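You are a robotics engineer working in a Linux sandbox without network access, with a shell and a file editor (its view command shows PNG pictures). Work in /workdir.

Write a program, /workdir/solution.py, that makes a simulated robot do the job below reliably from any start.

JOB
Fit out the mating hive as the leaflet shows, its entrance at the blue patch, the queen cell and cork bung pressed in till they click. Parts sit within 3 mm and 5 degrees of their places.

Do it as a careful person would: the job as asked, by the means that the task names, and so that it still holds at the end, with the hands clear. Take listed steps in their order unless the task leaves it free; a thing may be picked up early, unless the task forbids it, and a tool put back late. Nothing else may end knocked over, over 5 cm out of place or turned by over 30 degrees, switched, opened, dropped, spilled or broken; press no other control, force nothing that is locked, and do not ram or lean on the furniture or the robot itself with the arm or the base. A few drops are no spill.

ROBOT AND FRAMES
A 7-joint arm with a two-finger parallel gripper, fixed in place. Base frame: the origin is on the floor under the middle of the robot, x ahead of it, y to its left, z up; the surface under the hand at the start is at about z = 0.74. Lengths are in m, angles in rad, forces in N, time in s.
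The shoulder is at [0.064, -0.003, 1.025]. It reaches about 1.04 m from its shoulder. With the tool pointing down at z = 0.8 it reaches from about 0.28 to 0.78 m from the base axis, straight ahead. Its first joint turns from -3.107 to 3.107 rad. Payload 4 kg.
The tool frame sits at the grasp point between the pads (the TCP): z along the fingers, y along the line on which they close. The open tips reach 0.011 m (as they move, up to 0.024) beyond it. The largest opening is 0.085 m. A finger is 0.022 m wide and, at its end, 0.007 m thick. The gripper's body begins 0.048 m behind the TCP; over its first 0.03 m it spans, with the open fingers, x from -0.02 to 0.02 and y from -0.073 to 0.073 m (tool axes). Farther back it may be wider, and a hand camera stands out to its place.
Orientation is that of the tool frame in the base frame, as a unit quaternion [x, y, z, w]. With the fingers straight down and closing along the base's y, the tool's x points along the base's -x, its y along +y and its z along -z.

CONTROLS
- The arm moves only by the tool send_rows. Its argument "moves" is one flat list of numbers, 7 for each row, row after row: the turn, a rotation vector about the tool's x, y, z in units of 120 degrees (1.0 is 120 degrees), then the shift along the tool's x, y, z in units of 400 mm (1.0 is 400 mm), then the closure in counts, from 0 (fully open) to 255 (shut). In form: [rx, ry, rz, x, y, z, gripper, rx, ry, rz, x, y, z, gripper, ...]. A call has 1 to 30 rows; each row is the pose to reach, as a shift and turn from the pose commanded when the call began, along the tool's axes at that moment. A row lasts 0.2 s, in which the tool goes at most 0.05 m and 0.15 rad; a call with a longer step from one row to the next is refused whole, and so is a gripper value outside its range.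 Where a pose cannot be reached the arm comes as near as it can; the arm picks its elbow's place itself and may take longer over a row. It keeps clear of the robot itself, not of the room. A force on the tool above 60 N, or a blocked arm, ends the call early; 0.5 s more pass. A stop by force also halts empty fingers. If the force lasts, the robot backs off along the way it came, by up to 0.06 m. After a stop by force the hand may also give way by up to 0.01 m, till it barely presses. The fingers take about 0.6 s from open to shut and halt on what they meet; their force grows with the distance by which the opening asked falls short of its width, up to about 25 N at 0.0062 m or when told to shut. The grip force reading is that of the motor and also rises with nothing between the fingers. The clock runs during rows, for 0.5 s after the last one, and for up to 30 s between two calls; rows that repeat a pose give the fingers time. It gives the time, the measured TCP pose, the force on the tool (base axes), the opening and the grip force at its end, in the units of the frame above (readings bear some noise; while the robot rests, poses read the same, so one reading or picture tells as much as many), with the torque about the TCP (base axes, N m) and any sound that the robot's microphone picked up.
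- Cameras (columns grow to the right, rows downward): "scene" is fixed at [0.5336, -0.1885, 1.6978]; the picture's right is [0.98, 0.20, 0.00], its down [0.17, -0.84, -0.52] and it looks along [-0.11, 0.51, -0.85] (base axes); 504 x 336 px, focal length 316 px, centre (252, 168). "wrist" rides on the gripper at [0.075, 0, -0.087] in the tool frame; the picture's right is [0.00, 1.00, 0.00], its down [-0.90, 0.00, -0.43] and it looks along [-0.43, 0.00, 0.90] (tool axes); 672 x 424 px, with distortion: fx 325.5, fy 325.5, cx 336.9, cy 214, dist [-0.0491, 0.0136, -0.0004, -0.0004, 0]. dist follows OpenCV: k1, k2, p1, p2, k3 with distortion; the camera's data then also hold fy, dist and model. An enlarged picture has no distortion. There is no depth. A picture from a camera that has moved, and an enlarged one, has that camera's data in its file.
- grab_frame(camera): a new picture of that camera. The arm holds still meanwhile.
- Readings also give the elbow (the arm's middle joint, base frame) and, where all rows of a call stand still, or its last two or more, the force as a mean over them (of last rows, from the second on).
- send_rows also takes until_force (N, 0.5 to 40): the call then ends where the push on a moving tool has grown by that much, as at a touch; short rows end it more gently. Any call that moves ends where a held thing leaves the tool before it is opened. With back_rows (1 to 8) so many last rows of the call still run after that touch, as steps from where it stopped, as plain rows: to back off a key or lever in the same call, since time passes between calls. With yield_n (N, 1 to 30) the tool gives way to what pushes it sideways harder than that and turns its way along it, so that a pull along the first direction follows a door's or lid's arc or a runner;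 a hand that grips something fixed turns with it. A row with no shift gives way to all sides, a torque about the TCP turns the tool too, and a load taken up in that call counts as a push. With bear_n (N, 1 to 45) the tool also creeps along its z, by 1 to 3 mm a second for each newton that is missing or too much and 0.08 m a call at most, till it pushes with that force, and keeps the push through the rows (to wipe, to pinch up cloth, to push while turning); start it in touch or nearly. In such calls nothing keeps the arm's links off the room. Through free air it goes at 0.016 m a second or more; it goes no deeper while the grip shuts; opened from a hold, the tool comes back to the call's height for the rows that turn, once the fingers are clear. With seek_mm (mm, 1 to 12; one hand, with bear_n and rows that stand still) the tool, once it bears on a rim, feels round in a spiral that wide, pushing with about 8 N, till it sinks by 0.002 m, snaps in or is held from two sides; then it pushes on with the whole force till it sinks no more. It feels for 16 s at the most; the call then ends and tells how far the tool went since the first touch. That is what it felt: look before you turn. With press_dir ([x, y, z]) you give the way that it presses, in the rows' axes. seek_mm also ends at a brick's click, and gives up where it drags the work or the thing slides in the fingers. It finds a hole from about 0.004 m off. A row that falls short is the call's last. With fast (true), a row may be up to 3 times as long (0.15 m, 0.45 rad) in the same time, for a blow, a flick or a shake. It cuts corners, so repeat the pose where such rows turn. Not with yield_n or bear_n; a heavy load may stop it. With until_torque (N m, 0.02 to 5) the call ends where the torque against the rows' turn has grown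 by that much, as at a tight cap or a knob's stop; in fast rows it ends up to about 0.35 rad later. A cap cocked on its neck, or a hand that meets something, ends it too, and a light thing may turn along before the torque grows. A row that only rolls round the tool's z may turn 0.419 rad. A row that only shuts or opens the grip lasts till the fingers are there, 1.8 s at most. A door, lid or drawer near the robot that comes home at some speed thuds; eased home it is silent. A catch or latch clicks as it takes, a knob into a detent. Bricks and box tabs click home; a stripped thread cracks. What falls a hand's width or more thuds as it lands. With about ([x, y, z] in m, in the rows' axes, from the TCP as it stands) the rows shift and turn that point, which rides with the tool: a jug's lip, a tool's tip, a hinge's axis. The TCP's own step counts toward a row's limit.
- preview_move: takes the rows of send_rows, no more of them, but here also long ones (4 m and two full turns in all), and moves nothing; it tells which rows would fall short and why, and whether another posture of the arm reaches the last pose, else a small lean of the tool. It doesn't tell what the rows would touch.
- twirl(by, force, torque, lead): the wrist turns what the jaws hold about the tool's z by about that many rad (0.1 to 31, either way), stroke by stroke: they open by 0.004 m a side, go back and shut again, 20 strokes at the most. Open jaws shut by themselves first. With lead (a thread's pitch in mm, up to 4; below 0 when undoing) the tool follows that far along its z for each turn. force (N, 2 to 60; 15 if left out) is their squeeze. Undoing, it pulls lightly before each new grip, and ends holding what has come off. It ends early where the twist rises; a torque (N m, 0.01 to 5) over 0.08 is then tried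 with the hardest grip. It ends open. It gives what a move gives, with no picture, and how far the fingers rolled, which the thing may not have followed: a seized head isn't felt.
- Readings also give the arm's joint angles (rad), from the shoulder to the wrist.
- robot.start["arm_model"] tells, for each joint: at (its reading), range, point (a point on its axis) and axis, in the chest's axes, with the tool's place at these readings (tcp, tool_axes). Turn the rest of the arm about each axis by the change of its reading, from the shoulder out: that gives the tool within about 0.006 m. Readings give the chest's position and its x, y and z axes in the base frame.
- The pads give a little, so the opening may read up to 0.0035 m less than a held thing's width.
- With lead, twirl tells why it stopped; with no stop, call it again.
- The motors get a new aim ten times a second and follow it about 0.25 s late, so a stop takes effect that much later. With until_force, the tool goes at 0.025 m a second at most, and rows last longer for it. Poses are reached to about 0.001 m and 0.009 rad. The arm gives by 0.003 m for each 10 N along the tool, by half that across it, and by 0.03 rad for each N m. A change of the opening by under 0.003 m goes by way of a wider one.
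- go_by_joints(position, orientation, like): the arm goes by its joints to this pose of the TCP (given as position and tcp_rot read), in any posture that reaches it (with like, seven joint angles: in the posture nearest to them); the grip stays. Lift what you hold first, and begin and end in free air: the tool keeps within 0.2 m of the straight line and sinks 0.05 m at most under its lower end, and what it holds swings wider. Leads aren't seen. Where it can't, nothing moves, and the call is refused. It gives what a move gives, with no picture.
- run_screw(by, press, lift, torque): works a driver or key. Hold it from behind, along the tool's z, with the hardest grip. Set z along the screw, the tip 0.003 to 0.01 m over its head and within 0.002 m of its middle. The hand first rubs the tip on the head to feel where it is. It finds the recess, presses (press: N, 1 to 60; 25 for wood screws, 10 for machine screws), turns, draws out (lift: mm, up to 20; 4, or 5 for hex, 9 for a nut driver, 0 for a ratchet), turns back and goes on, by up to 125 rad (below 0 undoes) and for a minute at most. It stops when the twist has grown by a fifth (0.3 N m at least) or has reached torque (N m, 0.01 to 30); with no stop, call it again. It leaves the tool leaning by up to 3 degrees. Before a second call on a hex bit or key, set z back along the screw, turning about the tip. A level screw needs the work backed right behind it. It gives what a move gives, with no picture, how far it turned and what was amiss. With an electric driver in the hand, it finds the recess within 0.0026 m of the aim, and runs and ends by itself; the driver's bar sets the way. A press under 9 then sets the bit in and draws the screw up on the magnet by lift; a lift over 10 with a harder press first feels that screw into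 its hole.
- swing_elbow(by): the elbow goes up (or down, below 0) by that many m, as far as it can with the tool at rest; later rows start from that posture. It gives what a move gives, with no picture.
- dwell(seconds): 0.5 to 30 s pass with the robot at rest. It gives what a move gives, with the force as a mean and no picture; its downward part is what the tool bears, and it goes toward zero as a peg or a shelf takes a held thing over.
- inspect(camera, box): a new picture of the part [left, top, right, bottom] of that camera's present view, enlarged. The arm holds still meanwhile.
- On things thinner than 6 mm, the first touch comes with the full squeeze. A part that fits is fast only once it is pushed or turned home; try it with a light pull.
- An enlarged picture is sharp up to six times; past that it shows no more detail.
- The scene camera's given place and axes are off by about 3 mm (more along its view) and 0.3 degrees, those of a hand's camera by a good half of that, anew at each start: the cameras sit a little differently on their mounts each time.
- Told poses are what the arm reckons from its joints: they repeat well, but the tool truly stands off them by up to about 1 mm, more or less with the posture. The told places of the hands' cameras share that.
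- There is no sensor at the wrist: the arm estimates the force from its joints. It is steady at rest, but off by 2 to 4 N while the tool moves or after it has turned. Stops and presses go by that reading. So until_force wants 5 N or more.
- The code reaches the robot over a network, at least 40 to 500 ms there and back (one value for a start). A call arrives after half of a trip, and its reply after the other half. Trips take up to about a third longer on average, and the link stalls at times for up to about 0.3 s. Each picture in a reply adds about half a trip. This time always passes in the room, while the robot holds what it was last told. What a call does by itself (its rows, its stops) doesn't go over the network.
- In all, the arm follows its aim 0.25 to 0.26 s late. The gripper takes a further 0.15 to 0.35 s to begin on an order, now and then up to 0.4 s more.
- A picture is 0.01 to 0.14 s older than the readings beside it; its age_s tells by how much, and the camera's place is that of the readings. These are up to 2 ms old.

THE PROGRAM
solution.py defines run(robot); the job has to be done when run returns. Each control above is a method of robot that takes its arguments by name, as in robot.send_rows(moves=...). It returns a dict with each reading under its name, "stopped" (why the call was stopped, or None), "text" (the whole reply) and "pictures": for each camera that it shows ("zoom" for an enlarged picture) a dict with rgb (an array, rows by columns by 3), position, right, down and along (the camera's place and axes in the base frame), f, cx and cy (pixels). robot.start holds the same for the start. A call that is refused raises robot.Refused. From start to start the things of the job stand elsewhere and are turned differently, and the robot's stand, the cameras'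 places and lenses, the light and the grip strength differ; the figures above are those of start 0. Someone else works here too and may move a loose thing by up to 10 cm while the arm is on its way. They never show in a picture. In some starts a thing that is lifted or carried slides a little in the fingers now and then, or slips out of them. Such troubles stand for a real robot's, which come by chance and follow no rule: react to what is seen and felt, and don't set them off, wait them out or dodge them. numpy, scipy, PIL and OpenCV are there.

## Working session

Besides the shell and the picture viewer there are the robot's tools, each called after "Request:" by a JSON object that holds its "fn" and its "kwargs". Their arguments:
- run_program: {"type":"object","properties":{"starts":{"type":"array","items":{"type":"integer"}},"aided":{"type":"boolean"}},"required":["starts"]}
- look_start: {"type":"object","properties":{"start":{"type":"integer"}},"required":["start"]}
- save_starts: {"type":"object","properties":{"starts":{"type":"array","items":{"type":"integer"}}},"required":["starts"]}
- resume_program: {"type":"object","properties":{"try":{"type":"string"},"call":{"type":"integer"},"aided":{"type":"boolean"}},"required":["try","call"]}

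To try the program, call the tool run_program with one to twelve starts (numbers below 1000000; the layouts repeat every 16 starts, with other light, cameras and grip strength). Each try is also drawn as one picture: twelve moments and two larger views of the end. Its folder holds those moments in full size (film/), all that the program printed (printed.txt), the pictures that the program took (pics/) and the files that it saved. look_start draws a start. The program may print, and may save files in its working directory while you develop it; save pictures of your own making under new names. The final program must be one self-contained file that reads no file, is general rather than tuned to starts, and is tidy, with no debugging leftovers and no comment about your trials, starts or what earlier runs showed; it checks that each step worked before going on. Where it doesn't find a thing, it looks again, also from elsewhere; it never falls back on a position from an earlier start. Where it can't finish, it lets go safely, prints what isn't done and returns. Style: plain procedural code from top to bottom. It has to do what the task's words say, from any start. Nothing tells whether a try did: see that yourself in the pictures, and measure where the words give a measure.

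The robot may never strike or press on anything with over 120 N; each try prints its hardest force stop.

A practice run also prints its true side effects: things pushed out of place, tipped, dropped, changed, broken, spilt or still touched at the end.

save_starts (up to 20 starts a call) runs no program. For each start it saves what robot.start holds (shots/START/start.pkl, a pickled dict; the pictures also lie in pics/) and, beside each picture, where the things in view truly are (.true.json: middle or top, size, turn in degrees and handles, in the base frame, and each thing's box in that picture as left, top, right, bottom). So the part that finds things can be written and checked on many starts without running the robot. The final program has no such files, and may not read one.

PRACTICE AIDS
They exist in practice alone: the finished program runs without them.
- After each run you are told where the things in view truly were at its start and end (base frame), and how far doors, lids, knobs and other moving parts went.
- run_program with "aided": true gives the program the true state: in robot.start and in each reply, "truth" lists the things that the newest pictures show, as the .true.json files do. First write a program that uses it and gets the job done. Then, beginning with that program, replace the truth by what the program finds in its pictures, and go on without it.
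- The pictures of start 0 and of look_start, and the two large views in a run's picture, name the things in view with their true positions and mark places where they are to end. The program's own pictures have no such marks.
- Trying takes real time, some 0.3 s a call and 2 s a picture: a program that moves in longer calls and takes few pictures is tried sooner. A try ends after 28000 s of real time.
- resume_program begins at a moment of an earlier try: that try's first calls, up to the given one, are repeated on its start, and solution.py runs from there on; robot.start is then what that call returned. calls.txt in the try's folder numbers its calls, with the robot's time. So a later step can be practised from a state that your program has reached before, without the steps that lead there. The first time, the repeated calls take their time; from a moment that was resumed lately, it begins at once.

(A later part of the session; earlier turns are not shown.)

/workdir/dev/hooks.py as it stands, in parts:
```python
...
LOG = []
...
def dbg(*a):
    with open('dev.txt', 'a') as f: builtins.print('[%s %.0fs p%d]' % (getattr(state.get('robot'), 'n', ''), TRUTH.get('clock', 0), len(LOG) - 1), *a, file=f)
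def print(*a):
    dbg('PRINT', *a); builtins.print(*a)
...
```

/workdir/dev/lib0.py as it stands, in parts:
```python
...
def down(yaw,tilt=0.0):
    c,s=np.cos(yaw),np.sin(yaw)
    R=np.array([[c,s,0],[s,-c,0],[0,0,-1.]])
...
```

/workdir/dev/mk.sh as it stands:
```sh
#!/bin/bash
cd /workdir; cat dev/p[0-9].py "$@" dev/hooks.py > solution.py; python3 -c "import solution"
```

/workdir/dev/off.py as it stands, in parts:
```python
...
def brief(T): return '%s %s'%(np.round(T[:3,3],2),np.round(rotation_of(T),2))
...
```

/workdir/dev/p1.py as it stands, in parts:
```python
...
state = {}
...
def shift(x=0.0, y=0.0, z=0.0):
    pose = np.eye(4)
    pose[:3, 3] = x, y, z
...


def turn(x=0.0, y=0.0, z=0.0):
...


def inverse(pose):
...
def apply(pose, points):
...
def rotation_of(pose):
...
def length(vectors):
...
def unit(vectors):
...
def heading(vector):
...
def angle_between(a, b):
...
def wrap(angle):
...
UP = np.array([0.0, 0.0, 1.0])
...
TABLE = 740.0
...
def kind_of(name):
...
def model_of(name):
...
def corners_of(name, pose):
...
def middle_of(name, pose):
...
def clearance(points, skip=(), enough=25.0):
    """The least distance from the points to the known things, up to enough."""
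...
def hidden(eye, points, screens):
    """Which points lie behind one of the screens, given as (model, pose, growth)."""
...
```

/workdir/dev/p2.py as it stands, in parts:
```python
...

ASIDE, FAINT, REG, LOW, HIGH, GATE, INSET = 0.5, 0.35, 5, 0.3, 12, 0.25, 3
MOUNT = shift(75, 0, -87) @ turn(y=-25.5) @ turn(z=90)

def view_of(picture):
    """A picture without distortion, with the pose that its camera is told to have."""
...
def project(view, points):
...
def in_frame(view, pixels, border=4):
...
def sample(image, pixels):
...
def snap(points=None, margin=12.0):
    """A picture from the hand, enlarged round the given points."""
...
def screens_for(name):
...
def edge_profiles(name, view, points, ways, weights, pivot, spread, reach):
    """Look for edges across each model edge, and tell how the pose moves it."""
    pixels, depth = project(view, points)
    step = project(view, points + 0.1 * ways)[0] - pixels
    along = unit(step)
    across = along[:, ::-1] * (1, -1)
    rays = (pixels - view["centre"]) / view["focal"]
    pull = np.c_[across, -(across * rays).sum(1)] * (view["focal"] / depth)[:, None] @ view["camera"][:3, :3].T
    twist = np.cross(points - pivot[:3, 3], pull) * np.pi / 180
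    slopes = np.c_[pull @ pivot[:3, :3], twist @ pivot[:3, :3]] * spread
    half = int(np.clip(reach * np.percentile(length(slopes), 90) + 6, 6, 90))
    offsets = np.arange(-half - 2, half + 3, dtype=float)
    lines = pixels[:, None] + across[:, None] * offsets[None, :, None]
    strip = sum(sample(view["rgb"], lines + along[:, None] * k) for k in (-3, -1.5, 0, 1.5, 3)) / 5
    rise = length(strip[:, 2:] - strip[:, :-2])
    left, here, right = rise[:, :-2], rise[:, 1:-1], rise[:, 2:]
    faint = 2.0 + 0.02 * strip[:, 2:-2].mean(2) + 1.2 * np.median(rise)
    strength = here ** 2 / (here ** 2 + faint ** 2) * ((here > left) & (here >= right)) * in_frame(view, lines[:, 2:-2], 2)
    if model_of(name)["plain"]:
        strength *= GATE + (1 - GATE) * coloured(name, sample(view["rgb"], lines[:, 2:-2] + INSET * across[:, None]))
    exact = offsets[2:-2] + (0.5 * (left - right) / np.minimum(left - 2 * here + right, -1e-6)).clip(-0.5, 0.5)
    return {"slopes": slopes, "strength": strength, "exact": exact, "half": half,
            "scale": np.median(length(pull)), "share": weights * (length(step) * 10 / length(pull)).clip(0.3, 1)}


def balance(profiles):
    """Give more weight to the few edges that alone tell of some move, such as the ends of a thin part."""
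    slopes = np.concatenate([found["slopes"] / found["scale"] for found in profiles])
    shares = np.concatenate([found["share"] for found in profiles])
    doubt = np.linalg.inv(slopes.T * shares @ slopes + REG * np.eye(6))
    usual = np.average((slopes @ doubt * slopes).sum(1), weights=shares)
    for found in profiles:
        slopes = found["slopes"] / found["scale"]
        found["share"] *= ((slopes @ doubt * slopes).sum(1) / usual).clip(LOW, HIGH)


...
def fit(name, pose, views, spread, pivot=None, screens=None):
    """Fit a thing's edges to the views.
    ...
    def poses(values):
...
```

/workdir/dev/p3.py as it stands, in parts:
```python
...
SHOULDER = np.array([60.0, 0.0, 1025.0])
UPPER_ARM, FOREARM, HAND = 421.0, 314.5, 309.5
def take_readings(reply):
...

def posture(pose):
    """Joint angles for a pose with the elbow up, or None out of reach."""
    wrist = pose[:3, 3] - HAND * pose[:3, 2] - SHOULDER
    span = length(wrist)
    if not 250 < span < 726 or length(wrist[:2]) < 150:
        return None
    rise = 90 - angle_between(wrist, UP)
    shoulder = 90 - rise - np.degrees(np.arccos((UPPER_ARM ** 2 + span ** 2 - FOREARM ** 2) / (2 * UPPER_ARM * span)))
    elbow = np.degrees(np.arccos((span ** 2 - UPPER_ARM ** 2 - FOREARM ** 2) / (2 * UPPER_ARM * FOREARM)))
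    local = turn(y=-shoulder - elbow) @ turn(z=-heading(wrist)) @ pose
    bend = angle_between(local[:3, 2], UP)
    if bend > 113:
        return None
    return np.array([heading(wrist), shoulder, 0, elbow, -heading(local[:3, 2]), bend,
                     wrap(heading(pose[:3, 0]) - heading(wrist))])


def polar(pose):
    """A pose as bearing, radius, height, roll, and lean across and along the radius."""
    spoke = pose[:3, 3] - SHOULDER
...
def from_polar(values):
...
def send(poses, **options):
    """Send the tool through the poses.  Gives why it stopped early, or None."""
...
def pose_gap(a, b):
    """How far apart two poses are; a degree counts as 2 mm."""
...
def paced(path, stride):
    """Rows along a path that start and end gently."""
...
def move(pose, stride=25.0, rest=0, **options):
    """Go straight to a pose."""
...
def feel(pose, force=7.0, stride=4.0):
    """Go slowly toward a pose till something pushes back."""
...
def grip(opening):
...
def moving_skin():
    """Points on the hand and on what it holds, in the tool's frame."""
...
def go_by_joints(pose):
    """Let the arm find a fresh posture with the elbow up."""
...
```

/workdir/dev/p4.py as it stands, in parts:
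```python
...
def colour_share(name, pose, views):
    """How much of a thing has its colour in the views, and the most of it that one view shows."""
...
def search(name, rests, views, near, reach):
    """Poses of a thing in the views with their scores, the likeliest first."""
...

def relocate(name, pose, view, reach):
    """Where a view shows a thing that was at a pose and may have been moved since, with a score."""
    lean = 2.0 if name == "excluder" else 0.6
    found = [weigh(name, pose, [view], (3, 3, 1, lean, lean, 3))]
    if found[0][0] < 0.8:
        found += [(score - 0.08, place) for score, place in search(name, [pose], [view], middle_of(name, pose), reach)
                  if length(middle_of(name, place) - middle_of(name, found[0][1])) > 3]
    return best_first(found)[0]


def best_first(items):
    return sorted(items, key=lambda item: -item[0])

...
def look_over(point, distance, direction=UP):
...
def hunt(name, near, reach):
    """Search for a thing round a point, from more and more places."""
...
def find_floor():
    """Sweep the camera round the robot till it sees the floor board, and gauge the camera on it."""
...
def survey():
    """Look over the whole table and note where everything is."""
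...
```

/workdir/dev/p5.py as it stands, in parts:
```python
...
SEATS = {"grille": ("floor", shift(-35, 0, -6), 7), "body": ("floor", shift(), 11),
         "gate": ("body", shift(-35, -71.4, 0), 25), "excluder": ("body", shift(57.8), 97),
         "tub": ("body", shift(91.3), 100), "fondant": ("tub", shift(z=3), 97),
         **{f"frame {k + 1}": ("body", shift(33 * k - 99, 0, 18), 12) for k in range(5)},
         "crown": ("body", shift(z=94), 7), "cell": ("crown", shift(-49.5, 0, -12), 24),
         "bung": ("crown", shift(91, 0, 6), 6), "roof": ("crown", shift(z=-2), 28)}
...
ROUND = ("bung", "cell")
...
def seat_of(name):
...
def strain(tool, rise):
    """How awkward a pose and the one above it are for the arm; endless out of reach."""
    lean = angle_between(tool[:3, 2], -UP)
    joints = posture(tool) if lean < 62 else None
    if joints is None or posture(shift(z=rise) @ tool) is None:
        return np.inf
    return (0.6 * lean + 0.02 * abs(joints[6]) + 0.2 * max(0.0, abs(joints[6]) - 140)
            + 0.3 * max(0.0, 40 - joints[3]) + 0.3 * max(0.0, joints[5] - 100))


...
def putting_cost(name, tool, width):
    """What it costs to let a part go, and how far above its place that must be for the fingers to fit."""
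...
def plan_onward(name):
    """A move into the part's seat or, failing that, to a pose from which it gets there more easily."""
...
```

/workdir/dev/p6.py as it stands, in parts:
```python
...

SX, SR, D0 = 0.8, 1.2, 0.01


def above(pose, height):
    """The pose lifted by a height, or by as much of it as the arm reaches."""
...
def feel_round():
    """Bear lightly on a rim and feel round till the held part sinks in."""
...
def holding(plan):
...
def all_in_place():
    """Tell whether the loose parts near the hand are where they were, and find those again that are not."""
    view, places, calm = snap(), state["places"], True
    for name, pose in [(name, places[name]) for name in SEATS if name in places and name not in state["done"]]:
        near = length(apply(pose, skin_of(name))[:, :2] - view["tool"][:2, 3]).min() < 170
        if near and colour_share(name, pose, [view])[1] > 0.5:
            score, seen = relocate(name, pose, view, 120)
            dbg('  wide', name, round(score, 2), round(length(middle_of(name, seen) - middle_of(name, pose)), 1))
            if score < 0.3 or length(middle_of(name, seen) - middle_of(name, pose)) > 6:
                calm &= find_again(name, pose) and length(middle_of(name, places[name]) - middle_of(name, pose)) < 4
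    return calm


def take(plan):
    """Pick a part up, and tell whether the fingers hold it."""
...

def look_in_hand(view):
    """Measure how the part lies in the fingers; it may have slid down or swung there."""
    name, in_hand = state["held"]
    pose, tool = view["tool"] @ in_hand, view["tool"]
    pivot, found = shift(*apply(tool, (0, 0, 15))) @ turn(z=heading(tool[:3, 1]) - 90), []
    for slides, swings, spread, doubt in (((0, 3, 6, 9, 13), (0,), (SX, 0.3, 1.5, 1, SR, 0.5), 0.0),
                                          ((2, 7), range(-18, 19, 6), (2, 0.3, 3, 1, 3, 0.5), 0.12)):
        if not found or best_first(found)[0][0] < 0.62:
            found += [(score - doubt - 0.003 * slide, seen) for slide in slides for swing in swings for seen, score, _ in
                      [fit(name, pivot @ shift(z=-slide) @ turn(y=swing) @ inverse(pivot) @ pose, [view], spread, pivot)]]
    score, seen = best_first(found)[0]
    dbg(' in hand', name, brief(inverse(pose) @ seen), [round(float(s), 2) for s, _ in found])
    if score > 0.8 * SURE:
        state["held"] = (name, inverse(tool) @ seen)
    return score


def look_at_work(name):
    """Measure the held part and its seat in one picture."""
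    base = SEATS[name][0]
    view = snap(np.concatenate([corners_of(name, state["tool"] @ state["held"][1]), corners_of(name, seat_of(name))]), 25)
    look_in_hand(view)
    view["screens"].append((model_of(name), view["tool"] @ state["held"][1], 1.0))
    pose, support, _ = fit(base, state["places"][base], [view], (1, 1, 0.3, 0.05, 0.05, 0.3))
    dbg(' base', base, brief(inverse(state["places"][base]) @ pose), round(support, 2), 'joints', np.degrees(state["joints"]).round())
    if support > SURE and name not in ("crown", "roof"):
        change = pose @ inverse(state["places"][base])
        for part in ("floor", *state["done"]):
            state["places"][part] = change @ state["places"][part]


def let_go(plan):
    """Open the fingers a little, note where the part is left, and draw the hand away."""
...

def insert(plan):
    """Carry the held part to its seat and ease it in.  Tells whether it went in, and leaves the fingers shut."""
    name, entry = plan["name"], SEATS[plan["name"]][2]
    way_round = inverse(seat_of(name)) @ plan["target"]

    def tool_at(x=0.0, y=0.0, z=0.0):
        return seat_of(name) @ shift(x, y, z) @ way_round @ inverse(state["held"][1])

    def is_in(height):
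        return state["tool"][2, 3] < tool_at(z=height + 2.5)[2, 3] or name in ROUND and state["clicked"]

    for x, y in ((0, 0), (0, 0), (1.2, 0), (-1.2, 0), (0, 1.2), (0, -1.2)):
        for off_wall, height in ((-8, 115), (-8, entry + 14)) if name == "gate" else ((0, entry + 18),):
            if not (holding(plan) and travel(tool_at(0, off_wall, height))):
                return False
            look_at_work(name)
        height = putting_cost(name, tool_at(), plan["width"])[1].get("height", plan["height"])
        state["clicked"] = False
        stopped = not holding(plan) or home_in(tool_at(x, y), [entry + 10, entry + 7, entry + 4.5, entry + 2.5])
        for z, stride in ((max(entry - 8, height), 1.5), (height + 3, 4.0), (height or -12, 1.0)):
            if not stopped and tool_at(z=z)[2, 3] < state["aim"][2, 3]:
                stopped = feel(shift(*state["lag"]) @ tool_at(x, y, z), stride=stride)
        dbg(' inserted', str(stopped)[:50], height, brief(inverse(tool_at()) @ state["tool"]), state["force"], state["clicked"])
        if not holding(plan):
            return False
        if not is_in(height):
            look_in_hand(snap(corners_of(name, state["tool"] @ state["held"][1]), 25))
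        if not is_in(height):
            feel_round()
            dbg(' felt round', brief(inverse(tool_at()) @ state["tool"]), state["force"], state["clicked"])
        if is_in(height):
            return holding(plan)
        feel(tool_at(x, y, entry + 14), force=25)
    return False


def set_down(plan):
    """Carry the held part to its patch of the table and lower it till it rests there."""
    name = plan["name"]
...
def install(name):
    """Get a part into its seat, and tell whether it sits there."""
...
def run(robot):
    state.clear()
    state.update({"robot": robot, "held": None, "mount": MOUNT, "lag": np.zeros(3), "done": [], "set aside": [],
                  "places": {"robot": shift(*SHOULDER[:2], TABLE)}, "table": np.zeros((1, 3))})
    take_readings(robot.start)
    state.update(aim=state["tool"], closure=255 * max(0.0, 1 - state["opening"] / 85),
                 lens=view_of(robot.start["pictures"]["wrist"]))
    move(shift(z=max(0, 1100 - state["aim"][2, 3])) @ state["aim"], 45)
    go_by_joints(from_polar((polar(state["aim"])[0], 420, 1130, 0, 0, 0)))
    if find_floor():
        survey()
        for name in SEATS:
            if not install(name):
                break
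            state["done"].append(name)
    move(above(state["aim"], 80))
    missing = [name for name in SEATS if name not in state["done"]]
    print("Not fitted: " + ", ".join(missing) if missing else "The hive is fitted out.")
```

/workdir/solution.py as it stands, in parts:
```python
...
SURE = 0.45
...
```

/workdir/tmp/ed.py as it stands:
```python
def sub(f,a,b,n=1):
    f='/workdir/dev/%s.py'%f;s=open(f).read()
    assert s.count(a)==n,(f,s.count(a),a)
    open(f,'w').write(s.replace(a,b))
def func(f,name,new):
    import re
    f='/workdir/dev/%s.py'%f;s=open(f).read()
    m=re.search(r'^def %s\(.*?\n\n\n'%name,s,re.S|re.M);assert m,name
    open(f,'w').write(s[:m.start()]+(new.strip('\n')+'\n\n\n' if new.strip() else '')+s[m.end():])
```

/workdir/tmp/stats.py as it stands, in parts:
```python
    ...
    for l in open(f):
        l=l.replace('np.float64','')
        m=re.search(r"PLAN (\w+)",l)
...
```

```bash
cd /workdir; export OMP_NUM_THREADS=1 OPENBLAS_NUM_THREADS=1; cat > tmp/e.py <<'E'
exec(open('/workdir/tmp/ed.py').read())
sub('p2','ASIDE, FAINT, REG, LOW, HIGH, GATE, INSET = 0.5, 0.35, 5, 0.3, 12, 0.25, 3\n','')
sub('p2','ASIDE *','0.5 *');sub('p2','= FAINT','= 0.35');sub('p2','REG *','5 *');sub('p2','clip(LOW, HIGH)','clip(0.3, 12)')
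sub('p2','GATE + (1 - GATE) *','0.35 + 0.65 *');sub('p2','INSET *','3 *')
sub('p6','SX, SR, D0 = 0.8, 1.2, 0.01\n\n\n','')
func('p6','look_in_hand','''
def look_in_hand(view):
    """Measure how the part lies in the fingers; it may have slid down or swung there."""
    name, in_hand = state["held"]
    pose, tool = view["tool"] @ in_hand, view["tool"]
    pivot, found = shift(*apply(tool, (0, 0, 15))) @ turn(z=heading(tool[:3, 1]) - 90), []
    slides = [shift(z=-down) for down in (0, 3, 6, 9, 13)]
    swings = [shift(z=-down) @ slip for down in (1, 6) for k in range(-18, 19, 6) for slip in (turn(y=k), shift(k))]
    for slips, spread, doubt in ((slides, (0.8, 0.3, 1.5, 1, 1.2, 0.5), 0.0), (swings, (2, 0.3, 3, 1, 3, 0.5), 0.12)):
        if not found or best_first(found)[0][0] < 0.62:
            for slip in slips:
                seen, score, _ = fit(name, pivot @ slip @ inverse(pivot) @ pose, [view], spread, pivot)
                found.append((score - doubt + 0.003 * slip[2, 3], seen))
    score, seen = best_first(found)[0]
    dbg(' in hand', name, brief(inverse(pose) @ seen), round(score, 2), len(found))
    if score > 0.8 * SURE:
        state["held"] = (name, inverse(tool) @ seen)
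    return score
''')
func('p4','weigh','''
def rail_at_feeder(pose, views):
    """Whether the body's unbroken pale rail lies at its feeder end, and the gaps for the frames at the other."""
    spots = apply(pose, [(x * end, 59 * side, 96.5) for end in (1, -1) for side in (1, -1) for x in (66, 99, 82.5)])
    votes = 0.0
    for view in views:
        pixels = project(view, spots)[0]
        shown = in_frame(view, pixels) & ~hidden(view["camera"][:3, 3], spots, view["screens"] + screens_for("body"))
        pale = np.log(sample(view["rgb"], pixels[None])[0, :, 2] + 10).reshape(4, 3)
        votes += ((pale @ (0.5, 0.5, -1) + 0.5).clip(-0.5, 0.5) * shown.reshape(4, 3).all(1)) @ (1, 1, -1, -1)
    return votes >= 0


def weigh(name, pose, views, spread, pivot=None):
    """Fit a thing in the views that show it best.  Gives a score from 0 to 1, and the pose."""
    merits = [colour_share(name, pose, [view])[1] * view["focal"] / length(view["camera"][:3, 3] - middle_of(name, pose))
              for view in views]
    views = [views[k] for k in np.argsort(merits)[-3:] if merits[k] > 0.3 * max(merits)]
    pose, support, _ = fit(name, pose, views, spread, pivot)
    share, shown = colour_share(name, pose, views)
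    if name == "body" and not rail_at_feeder(pose, views):
        support *= 0.6
    return support * min(1.0, share / (0.4 if name == "cell" else 0.65)) * min(1.0, shown / 0.3), pose
''')
func('p4','relocate','''
def relocate(name, pose, view, reach):
    """Where a view shows a thing that was at a pose and may have been moved since, with a score."""
    lean = 2.0 if name == "excluder" else 0.6
    found = [weigh(name, pose, [view], (1.2, 1.2, 0.7, lean, lean, 1.2))]
    found += [(score - 0.04, place) for score, place in [weigh(name, pose, [view], (3, 3, 1, lean, lean, 3))]]
    score, nearby = best_first(found)[0]
    if score < 0.75:
        found += [(score - 0.1, place) for score, place in search(name, [pose], [view], middle_of(name, pose), reach)
                  if length(middle_of(name, place) - middle_of(name, nearby)) > 3]
    return best_first(found)[0]
''')
func('p3','posture','''
def posture(pose):
    """Joint angles for a pose with the elbow up, or None out of reach."""
    wrist = pose[:3, 3] - HAND * pose[:3, 2] - SHOULDER
    span = length(wrist)
    if not 250 < span < 726 or length(wrist[:2]) < 150:
        return None
    rise = 90 - angle_between(wrist, UP)
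    shoulder = 90 - rise - np.degrees(np.arccos((UPPER_ARM ** 2 + span ** 2 - FOREARM ** 2) / (2 * UPPER_ARM * span)))
    elbow = np.degrees(np.arccos((span ** 2 - UPPER_ARM ** 2 - FOREARM ** 2) / (2 * UPPER_ARM * FOREARM)))
    local = turn(y=-shoulder - elbow) @ turn(z=-heading(wrist)) @ pose
    twist, bend = -heading(local[:3, 2]), angle_between(local[:3, 2], UP)
    if bend > 113:
        return None
    if abs(twist) > 105:
        twist, bend = wrap(twist + 180), -bend
    roll = wrap(180 + twist - heading((turn(y=-bend) @ turn(z=twist) @ local)[:3, 0]))
    return np.array([heading(wrist), shoulder, 0, elbow, twist, bend, roll - twist])
''')
func('p3','route','''
def free_air(points, margin):
    return points[:, 2].min() >= TABLE + min(margin, 15) and clearance(points, enough=margin) >= margin


def route(goal):
    """A free way to the goal, as two paths: up and round the robot with the hand fairly upright, and down."""
    start, end, skin = polar(state["aim"]), polar(goal), moving_skin()
    roll = np.degrees(state["joints"][4] + state["joints"][6])
    start[3] = roll + wrap(start[3] - roll)
    if abs(start[3] + wrap(end[3] - start[3])) < 195:
        end[3] = start[3] + wrap(end[3] - start[3])
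    for margin in (15, 8, 3) if state["held"] else (30, 15, 8, 3):
        for lift in (0, 20, 45, 70, 100, 140, 190, 250):
            for radius in (900, 600, 500, 420):
                corners = np.array([start, start, start, end, end, end])
                corners[1:5, 2] = max(start[2], end[2]) + lift
                corners[2:4, 1] = corners[2:4, 1].clip(None, radius)
                if length((start - end)[[0, 4, 5]]) > 15:
                    corners[2:4, 4:] *= 16 / np.maximum(length(corners[2:4, 4:]), 16)[:, None]
                for k in (1, 4):
                    while posture(from_polar(corners[k])) is None and corners[k, 2] > corners[0 if k == 1 else 5, 2]:
                        corners[k, 2] -= 10
                legs = []
                for a, b in zip(corners, corners[1:]):
                    count = int((np.abs(b - a) / (2.5, 20, 20, 6, 5, 5)).max()) + 2
                    legs.append([from_polar(values) for values in np.linspace(a, b, count)])
                    if 1 < len(legs) < 5 and not all(posture(pose) is not None and free_air(apply(pose, skin), margin)
                                                     for pose in legs[-1]):
                        break
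                else:
                    return [sum(legs[:4], []), legs[4]]
    return None
''')
func('p3','travel','''
def unwind():
    """Rise well above all things, and let the arm find a fresh posture there with the elbow up."""
    bearing, _, _, roll, _, _ = polar(state["aim"])
    high, fresh = (from_polar((bearing, 430, 1180 if state["held"] else 1130, turned, 0, 0)) for turned in (roll, 0))
    send(paced(sum(route(high) or [[state["aim"]] * 2], []), 30.0))
    dbg('UNWIND', np.degrees(state["joints"]).round())
    state["aim"] = state["tool"]
    if state["tool"][2, 3] > high[2, 3] - 50:
        go_by_joints(fresh)


def travel(goal, opening=None):
    """Go to a pose through free air, and tell whether the tool got there."""
    if opening is not None:
        state["closure"] = 255 * (1 - opening / 85)
    stride = 30.0 if state["held"] else 45.0
    for attempt in range(4):
        joints = np.abs(np.degrees(state["joints"]))
        straight = pose_gap(shift(z=goal[2, 3] - state["aim"][2, 3]) @ state["aim"], goal) < 12
        if attempt == 2 or attempt < 2 and not straight and (joints[4] > 125 or joints[2] > 60):
            unwind()
            straight = False
        paths = [[state["aim"], goal]] if straight else route(goal)
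        if paths is None:
            return False
        for path in paths if pose_gap(paths[0][-1], goal) > 5 else [sum(paths, [])]:
            if send(paced(path, stride) + path[-1:] * 2):
                return False
            if pose_gap(state["tool"], path[-1]) > 8:
                break
        if abs(np.degrees(state["joints"][2])) > 25 and abs(np.degrees(state["joints"][6])) < 135:
            take_readings(state["robot"].swing_elbow(by=0.4))
            dbg('  elbow', np.degrees(state["joints"]).round(), brief(inverse(goal) @ state["tool"]))
        if pose_gap(state["tool"], goal) < 2:
            return True
        state["aim"] = state["tool"]
    return False
''')
sub('p5','''0.02 * abs(joints[6]) + 0.2 * max(0.0, abs(joints[6]) - 140)''','''0.02 * roll + 0.2 * max(0.0, roll - 140) + max(0.0, roll - 180)''')
sub('p5','''    return (0.6 * lean''','''    roll = max(abs(joints[6]), abs(joints[4] + joints[6]))
    return (0.6 * lean''')
sub('p6','''    base = SEATS[name][0]
''','''    base = "body" if name == "fondant" else SEATS[name][0]
''')
func('p6','home_in','''
def home_in(goal, heights, way=UP, point=(0, 0, 0)):
    """Near a pose in steps, and learn on the way how far the arm keeps a point of the tool off its aim there."""
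    for height in heights:
        lag = apply(state["aim"], point) - apply(state["tool"], point)
        state["lag"] = 0.6 * state["lag"] + 0.4 * lag.clip(-1.2, 1.2)
        stopped = move(shift(*(state["lag"] + height * way)) @ goal, stride=12.0, rest=1, until_force=10)
        if stopped:
            return stopped
    return None
''')
func('p6','insert','''
def insert(plan):
    """Carry the held part to its seat and ease it in.  Tells whether it went in, and leaves the fingers shut."""
    name, entry = plan["name"], SEATS[plan["name"]][2]
    way_round, hangs = inverse(seat_of(name)) @ plan["target"], kind_of(name) == "frame"

    def tool_at(x=0.0, y=0.0, z=0.0):
        return seat_of(name) @ shift(x, y, z) @ way_round @ inverse(state["held"][1])

    def is_in(height):
        slack = 8.0 if name in ("gate", "excluder", "tub", "fondant") else 2.5
        return state["tool"][2, 3] < tool_at(z=height + slack)[2, 3] or name in ROUND and state["clicked"]

    for attempt, (x, y) in enumerate(((0, 0), (0, 0), (0, 1.2), (0, -1.2), (1.2, 0), (-1.2, 0))):
        for off_wall, height in ((-8, 115), (-8, entry + 14)) if name == "gate" else ((0, entry + 18),):
            if not (holding(plan) and travel(tool_at(0, off_wall, height))):
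                return False
            look_at_work(name)
        height = putting_cost(name, tool_at(), plan["width"])[1].get("height", plan["height"])
        leading = apply(inverse(tool_at()) @ seat_of(name), (0, 0, 70 if hangs else 0))
        state["clicked"] = False
        stopped = not holding(plan) or home_in(tool_at(x, y), entry + np.array([10, 7, 4.5, 2.5]), point=leading)
        for z, stride in ((max(entry - 8, height), 1.5), (height + 3, 4.0), (height or -12, 1.0)):
            if not stopped and tool_at(z=z)[2, 3] < state["aim"][2, 3]:
                stopped = feel(shift(*state["lag"]) @ tool_at(x, y, z), stride=stride)
        dbg(' inserted', str(stopped)[:50], height, brief(inverse(tool_at()) @ state["tool"]), state["force"], state["clicked"])
        if not holding(plan):
            return False
        if not is_in(height) or hangs and stopped:
            look_in_hand(snap(corners_of(name, state["tool"] @ state["held"][1]), 25))
        if not is_in(height) and (not hangs or attempt > 3):
            feel_round()
            dbg(' felt round', brief(inverse(tool_at()) @ state["tool"]), state["force"], state["clicked"])
        if is_in(height) and not (hangs and stopped and height > 6 and attempt < 4):
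            return holding(plan)
        feel(shift(z=tool_at(z=entry + 14)[2, 3] - state["aim"][2, 3]) @ state["aim"], force=25)
    return False
''')
sub('p6','''    move(shift(z=max(0, 1100 - state["aim"][2, 3])) @ state["aim"], 45)
    go_by_joints(from_polar((polar(state["aim"])[0], 420, 1130, 0, 0, 0)))
''','''    move(shift(z=max(0, 1100 - state["aim"][2, 3])) @ state["aim"], 45)
    go_by_joints(from_polar((polar(state["aim"])[0], 430, 1130, 0, 0, 0)))
''')
E
python3 tmp/e.py; cat tmp/plan.py; python3 - <<'E'
exec(open('/workdir/dev/off.py').read())
rng=np.random.default_rng(0)
for k in range(6):
    p=from_polar((30,520,850,rng.uniform(-170,170),*rng.uniform(-45,45,2)));j=posture(p)
    if j is None: continue
    R=turn(z=j[0])@turn(y=j[1]+j[3])@turn(z=-j[4])@turn(y=j[5])@turn(z=180-j[6])
    print(polar(p).round(),j.round(),abs(R-p)[:3,:3].max().round(4))
E
grep -h "PLAN frame" runs/016_start53/dev.txt | sed 's/np.float64//g' | cut -c1-330
```

```text
exec(open('/workdir/dev/off.py').read())
LAY=pickle.load(open('tmp/lay.pkl','rb'))
for k in map(int,sys.argv[1].split(',')):
    state.update(places=dict(LAY[k]),failures=[],done=[]);state['set aside']=[];t0=time.time();out='%2d'%k
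    state["table"] = ConvexHull(np.concatenate([corners_of(name, pose)[:, :2] for name, pose in state["places"].items() if name != "robot"])).equations
    for n in SEATS:
        for it in range(4):
            p=plan_for(n)
            if p is None: out+=' | %s NONE'%n;state['places'][n]=seat_of(n);break
            a,b=p['source']@p['pose'],p['target']@p['pose']
            if p['cost']-3*p['height']>25 or not p.get('seated'): out+=' | %s%s c%.0f h%d o%d lean %.0f/%.0f roll %.0f/%.0f'%(p['name'],'' if p.get('seated') else '*',p['cost'],p['height'],p['opening']-p['width'],angle_between(a[:3,2],-UP),angle_between(b[:3,2],-UP),polar(a)[3],polar(b)[3])
            state['set aside']+=[p['name']]*(p['name']!=n);state['places'][p['name']]=p['target'] if not p.get('seated') else seat_of(n)
            if p.get('seated'): state['done'].append(n);break
    print(out,'%.0fs'%(time.time()-t0),flush=True)
[ 30. 520. 850.  47. -21. -41.] [ 47.  36.   0. 128. -59. -36.  93.] 0.0
[ 30. 520. 850.  36.  21.   4.] [ 19.  45.   0.  81. -22.  64.  59.] 0.0
[ 30. 520. 850. 148.  28. -45.] [  7.  41.   0. 128.  64. -47. 102.] 0.0
[ 30. 520. 850. 122. -42.  21.] [48. 63.  0. 55. 32. 97. 97.] 0.0
[  30.  520.  850. -110.   33.    4.] [ 13.  49.   0.  79. -32.  70. -77.] 0.0
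[270 428s p49] PLAN frame 1 {'pose': '[-0.   0.  92.4] [127.28 127.28   0.  ]', 'width': 18, 'cost': (32.636974798269705), 'name': 'frame 1', 'source': '[ 504.6 -164.   748.1] [  0.06   0.09 -89.92]', 'target': '[505.8 130.9 788.3] [  0.21  -0.01 -89.8 ]', 'opening': 27, 'room': (3.3999999999999773), 'height': 9, 'seated': True}
[299 467s p53] PLAN frame 2 {'pose': '[-0.   0.  92.4] [127.28 127.28   0.  ]', 'width': 18, 'cost': (20.613057244093653), 'name': 'frame 2', 'source': '[ 504.7 -204.   748.1] [  0.06   0.09 -89.92]', 'target': '[506.3  97.4 788.1] [  0.13   0.06 -90.01]', 'opening': 27, 'room': (3.4000000000000057), 'height': 5, 'seated': True}
[330 509s p58] PLAN frame 3 {'pose': '[-0.   0.  92.4] [127.28 127.28   0.  ]', 'width': 18, 'cost': (20.603454627948274), 'name': 'frame 3', 'source': '[ 504.7 -244.   748. ] [  0.06   0.09 -89.92]', 'target': '[506.1  64.8 787.9] [  0.07   0.11 -89.99]', 'opening': 27, 'room': (3.3999999999999204), 'height': 5, 'seated': True}
[359 548s p62] PLAN frame 4 {'pose': '[-0.   0.  92.4] [127.28 127.28   0.  ]', 'width': 18, 'cost': (20.597662548173677), 'name': 'frame 4', 'source': '[ 504.8 -284.   747.9] [  0.06   0.09 -89.92]', 'target': '[505.6  31.4 787.7] [  0.02   0.14 -89.82]', 'opening': 27, 'room': (3.3999999999999204), 'height': 5, 'seated': True}
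[388 588s p66] PLAN frame 5 {'pose': '[-0.   0.  92.4] [127.28 127.28   0.  ]', 'width': 18, 'cost': (12.879340960374172), 'name': 'frame 5', 'source': '[ 504.8 -324.   747.9] [  0.06   0.09 -89.92]', 'target': '[505.2  -1.4 787.5] [ -0.02   0.16 -89.93]', 'opening': 32, 'room': 6.0, 'height': 4, 'seated': True}
```

```bash
cd /workdir; export OMP_NUM_THREADS=1 OPENBLAS_NUM_THREADS=1
cat > dev/e9.py <<'E'
DROP = {}
_send = send
def send(poses, **options):
    if DROP.get('armed') and state["held"] and len(poses) > 10 and not options:
        DROP['armed'] = False
        k = int(DROP['rng'].integers(6, max(7, min(len(poses) - 4, 27))))
        moves = []
        for i, pose in enumerate(poses[:k + 3]):
            step = inverse(state["aim"]) @ pose
            moves += [*(rotation_of(step) / 120), *(step[:3, 3] / 400), state["closure"] if i < k else max(0, 255 * (1 - (state["opening"] + 5) / 85))]
        take_readings(state["robot"].send_rows(moves=[float(v) for v in moves]))
        state["aim"] = poses[:k + 3][-1] if not state["reply"]["stopped"] else state["tool"]
        dbg('INDUCED', k, len(poses))
        grip(0)
        return "lost"
    return _send(poses, **options)
def stereo(point):
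    views = []
    if look_over(point, 400):
        centre = state["aim"]; axes = (centre @ state["mount"])[:3, :2]
        for step in ((0, 0), (1, 0), (0, 1), (-1, 0), (0, -1)):
            move(shift(*(30 * axes @ step)) @ centre, rest=1)
            views.append(snap())
    return views
TN={'hive body':'body','floor grille':'grille','feeder tub':'tub','comb frame':'frame','fondant block':'fondant','entrance gate':'gate','crown board':'crown','hive roof':'roof','queen excluder':'excluder','queen cell':'cell','cork bung':'bung'}
def oblique(name, c):
    for az in (0, 120):
        if look_over(c, 260 + model_of(name)["size"] / 3, UP + 0.5 * apply(turn(z=az - 60), unit((SHOULDER - c) * (1, 1, 0)))):
            snap(c[None], model_of(name)["size"] / 2 + 25)
def drop(name):
    state["failures"] = []
    for _ in range(3):
        plan = plan_onward(name) if name in state["places"] else None
        if plan and take(plan): break
    else: return
    DROP['armed'] = True
    if insert(plan) if plan.get("seated") else set_down(plan):
        let_go(plan); DROP['armed'] = False
        return
    pose, state["held"] = state["tool"] @ state["held"][1], None
    move(above(state["aim"], 60))
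    m = middle_of(name, pose); first = len(LOG)
    stereo(np.r_[m[:2], TABLE + 20])
    ts = [t for e in LOG[first:] for t in e['truth'] or [] if TN.get(t['name']) == kind_of(name)
          and all(length(np.array(t['centre']) * 1000 - middle_of(o, p)) > 12 for o, p in state["places"].items() if kind_of(o) == kind_of(name))
          and all(length(np.array(t['centre']) * 1000 - c) > 12 for c in DROP['old'])]
    if ts:
        t = min(ts, key=lambda t: length(np.array(t['centre']) * 1000 - m)); c = np.array(t['centre']) * 1000
        DROP['old'].append(c)
        dbg('DROPPED', name, first, 'at', apply(inverse(state["places"]["floor"]), m).round(), 'rests', apply(inverse(state["places"]["floor"]), c).round(), 'tilt', t['tilt'], 'yaw', round(wrap(t['yaw'] - heading(state["places"]["floor"][:3, 0]))))
        LOG[first]['drop'] = dict(name=name, pose=pose, truth=t)
        oblique(name, c)
        state["places"]["block %d" % first] = shift(*c)
    else: dbg('DROPPED', name, first, 'unseen')
def run(robot):
    state.clear()
    state.update({"robot": robot, "held": None, "mount": MOUNT, "lag": np.zeros(3), "done": [], "set aside": [],
                  "places": {"robot": shift(*SHOULDER[:2], TABLE)}, "table": np.zeros((1, 3))})
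    take_readings(robot.start)
    DROP.update(rng=np.random.default_rng(int(robot.start["pictures"]["wrist"]["rgb"].sum())), old=[])
    state.update(aim=state["tool"], closure=0, lens=view_of(robot.start["pictures"]["wrist"]))
    move(shift(z=max(0, 1100 - state["aim"][2, 3])) @ state["aim"], 45)
    go_by_joints(from_polar((polar(state["aim"])[0], 430, 1130, 0, 0, 0)))
    find_floor(); survey()
    seq = ["body,-gate,excluder,tub,fondant,-frame 1,-frame 3,-frame 5,-crown",
           "-grille,body,excluder,-tub,-fondant,-frame 2,-frame 4",
           "body,-gate,-excluder,-tub,-frame 1,crown,-cell,-bung,-roof",
           "body,-excluder,tub,-fondant,frame 1,-frame 2,-crown,-cell",
           "grille,-body,-gate"][DROP['rng'].choice(5, p=[.25, .2, .25, .15, .15])]
    dbg('SEQ', seq)
    for name in seq.split(','):
        if name[0] == '-':
            state["places"].setdefault("body", seat_of("body"))
            fake = [b for b in ("tub", "crown") if SEATS[name[1:]][0] == b and b not in state["done"]]
            for b in fake: state["places"][b] = seat_of(b)
            drop(name[1:])
            for b in fake: del state["places"][b]
        elif install(name): state["done"].append(name)
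        else: dbg('FAILED', name); break
def find_again(name, pose):
    return hunt(name, middle_of(name, pose), 170)
E
sed -i 's/"-grille,body,excluder,-tub,-fondant,-frame 2,-frame 4"/"body,excluder,-tub,-fondant,-frame 2,-frame 4"/; s/"grille,-body,-gate"/"-grille,-body"/' dev/e9.py; dev/mk.sh dev/e9.py; python3 tmp/plan.py 0,1,2,3 & python3 tmp/plan.py 4,8,11,15; wait
```

```text
 0 8s
 1 | cell* c60 h0 o9 lean 48/42 roll -86/-86 | cell c56 h0 o14 lean 34/56 roll -82/3 15s
 4 | cell* c28 h0 o14 lean 16/16 roll -12/7 | body c51 h0 o14 lean 24/24 roll -1/10 31s
 2 | gate c28 h0 o14 lean 16/16 roll -11/170 | cell* c67 h0 o5 lean 48/42 roll 97/81 | cell c57 h0 o14 lean 34/56 roll 77/31 17s
 8 | gate c30 h0 o14 lean 16/16 roll 1/178 | cell* c57 h0 o14 lean 40/50 roll -7/91 | cell c56 h0 o14 lean 42/48 roll 87/-3 17s
11 6s
 3 | bung* c14 h0 o14 lean 8/8 roll -4/0 | cell* c88 h0 o5 lean 56/34 roll 9/61 | cell c56 h0 o14 lean 42/48 roll -114/-1 17s
15 | cell* c41 h0 o9 lean 0/0 roll 64/4 | cell c56 h0 o14 lean 42/48 roll 90/-2 10s
```

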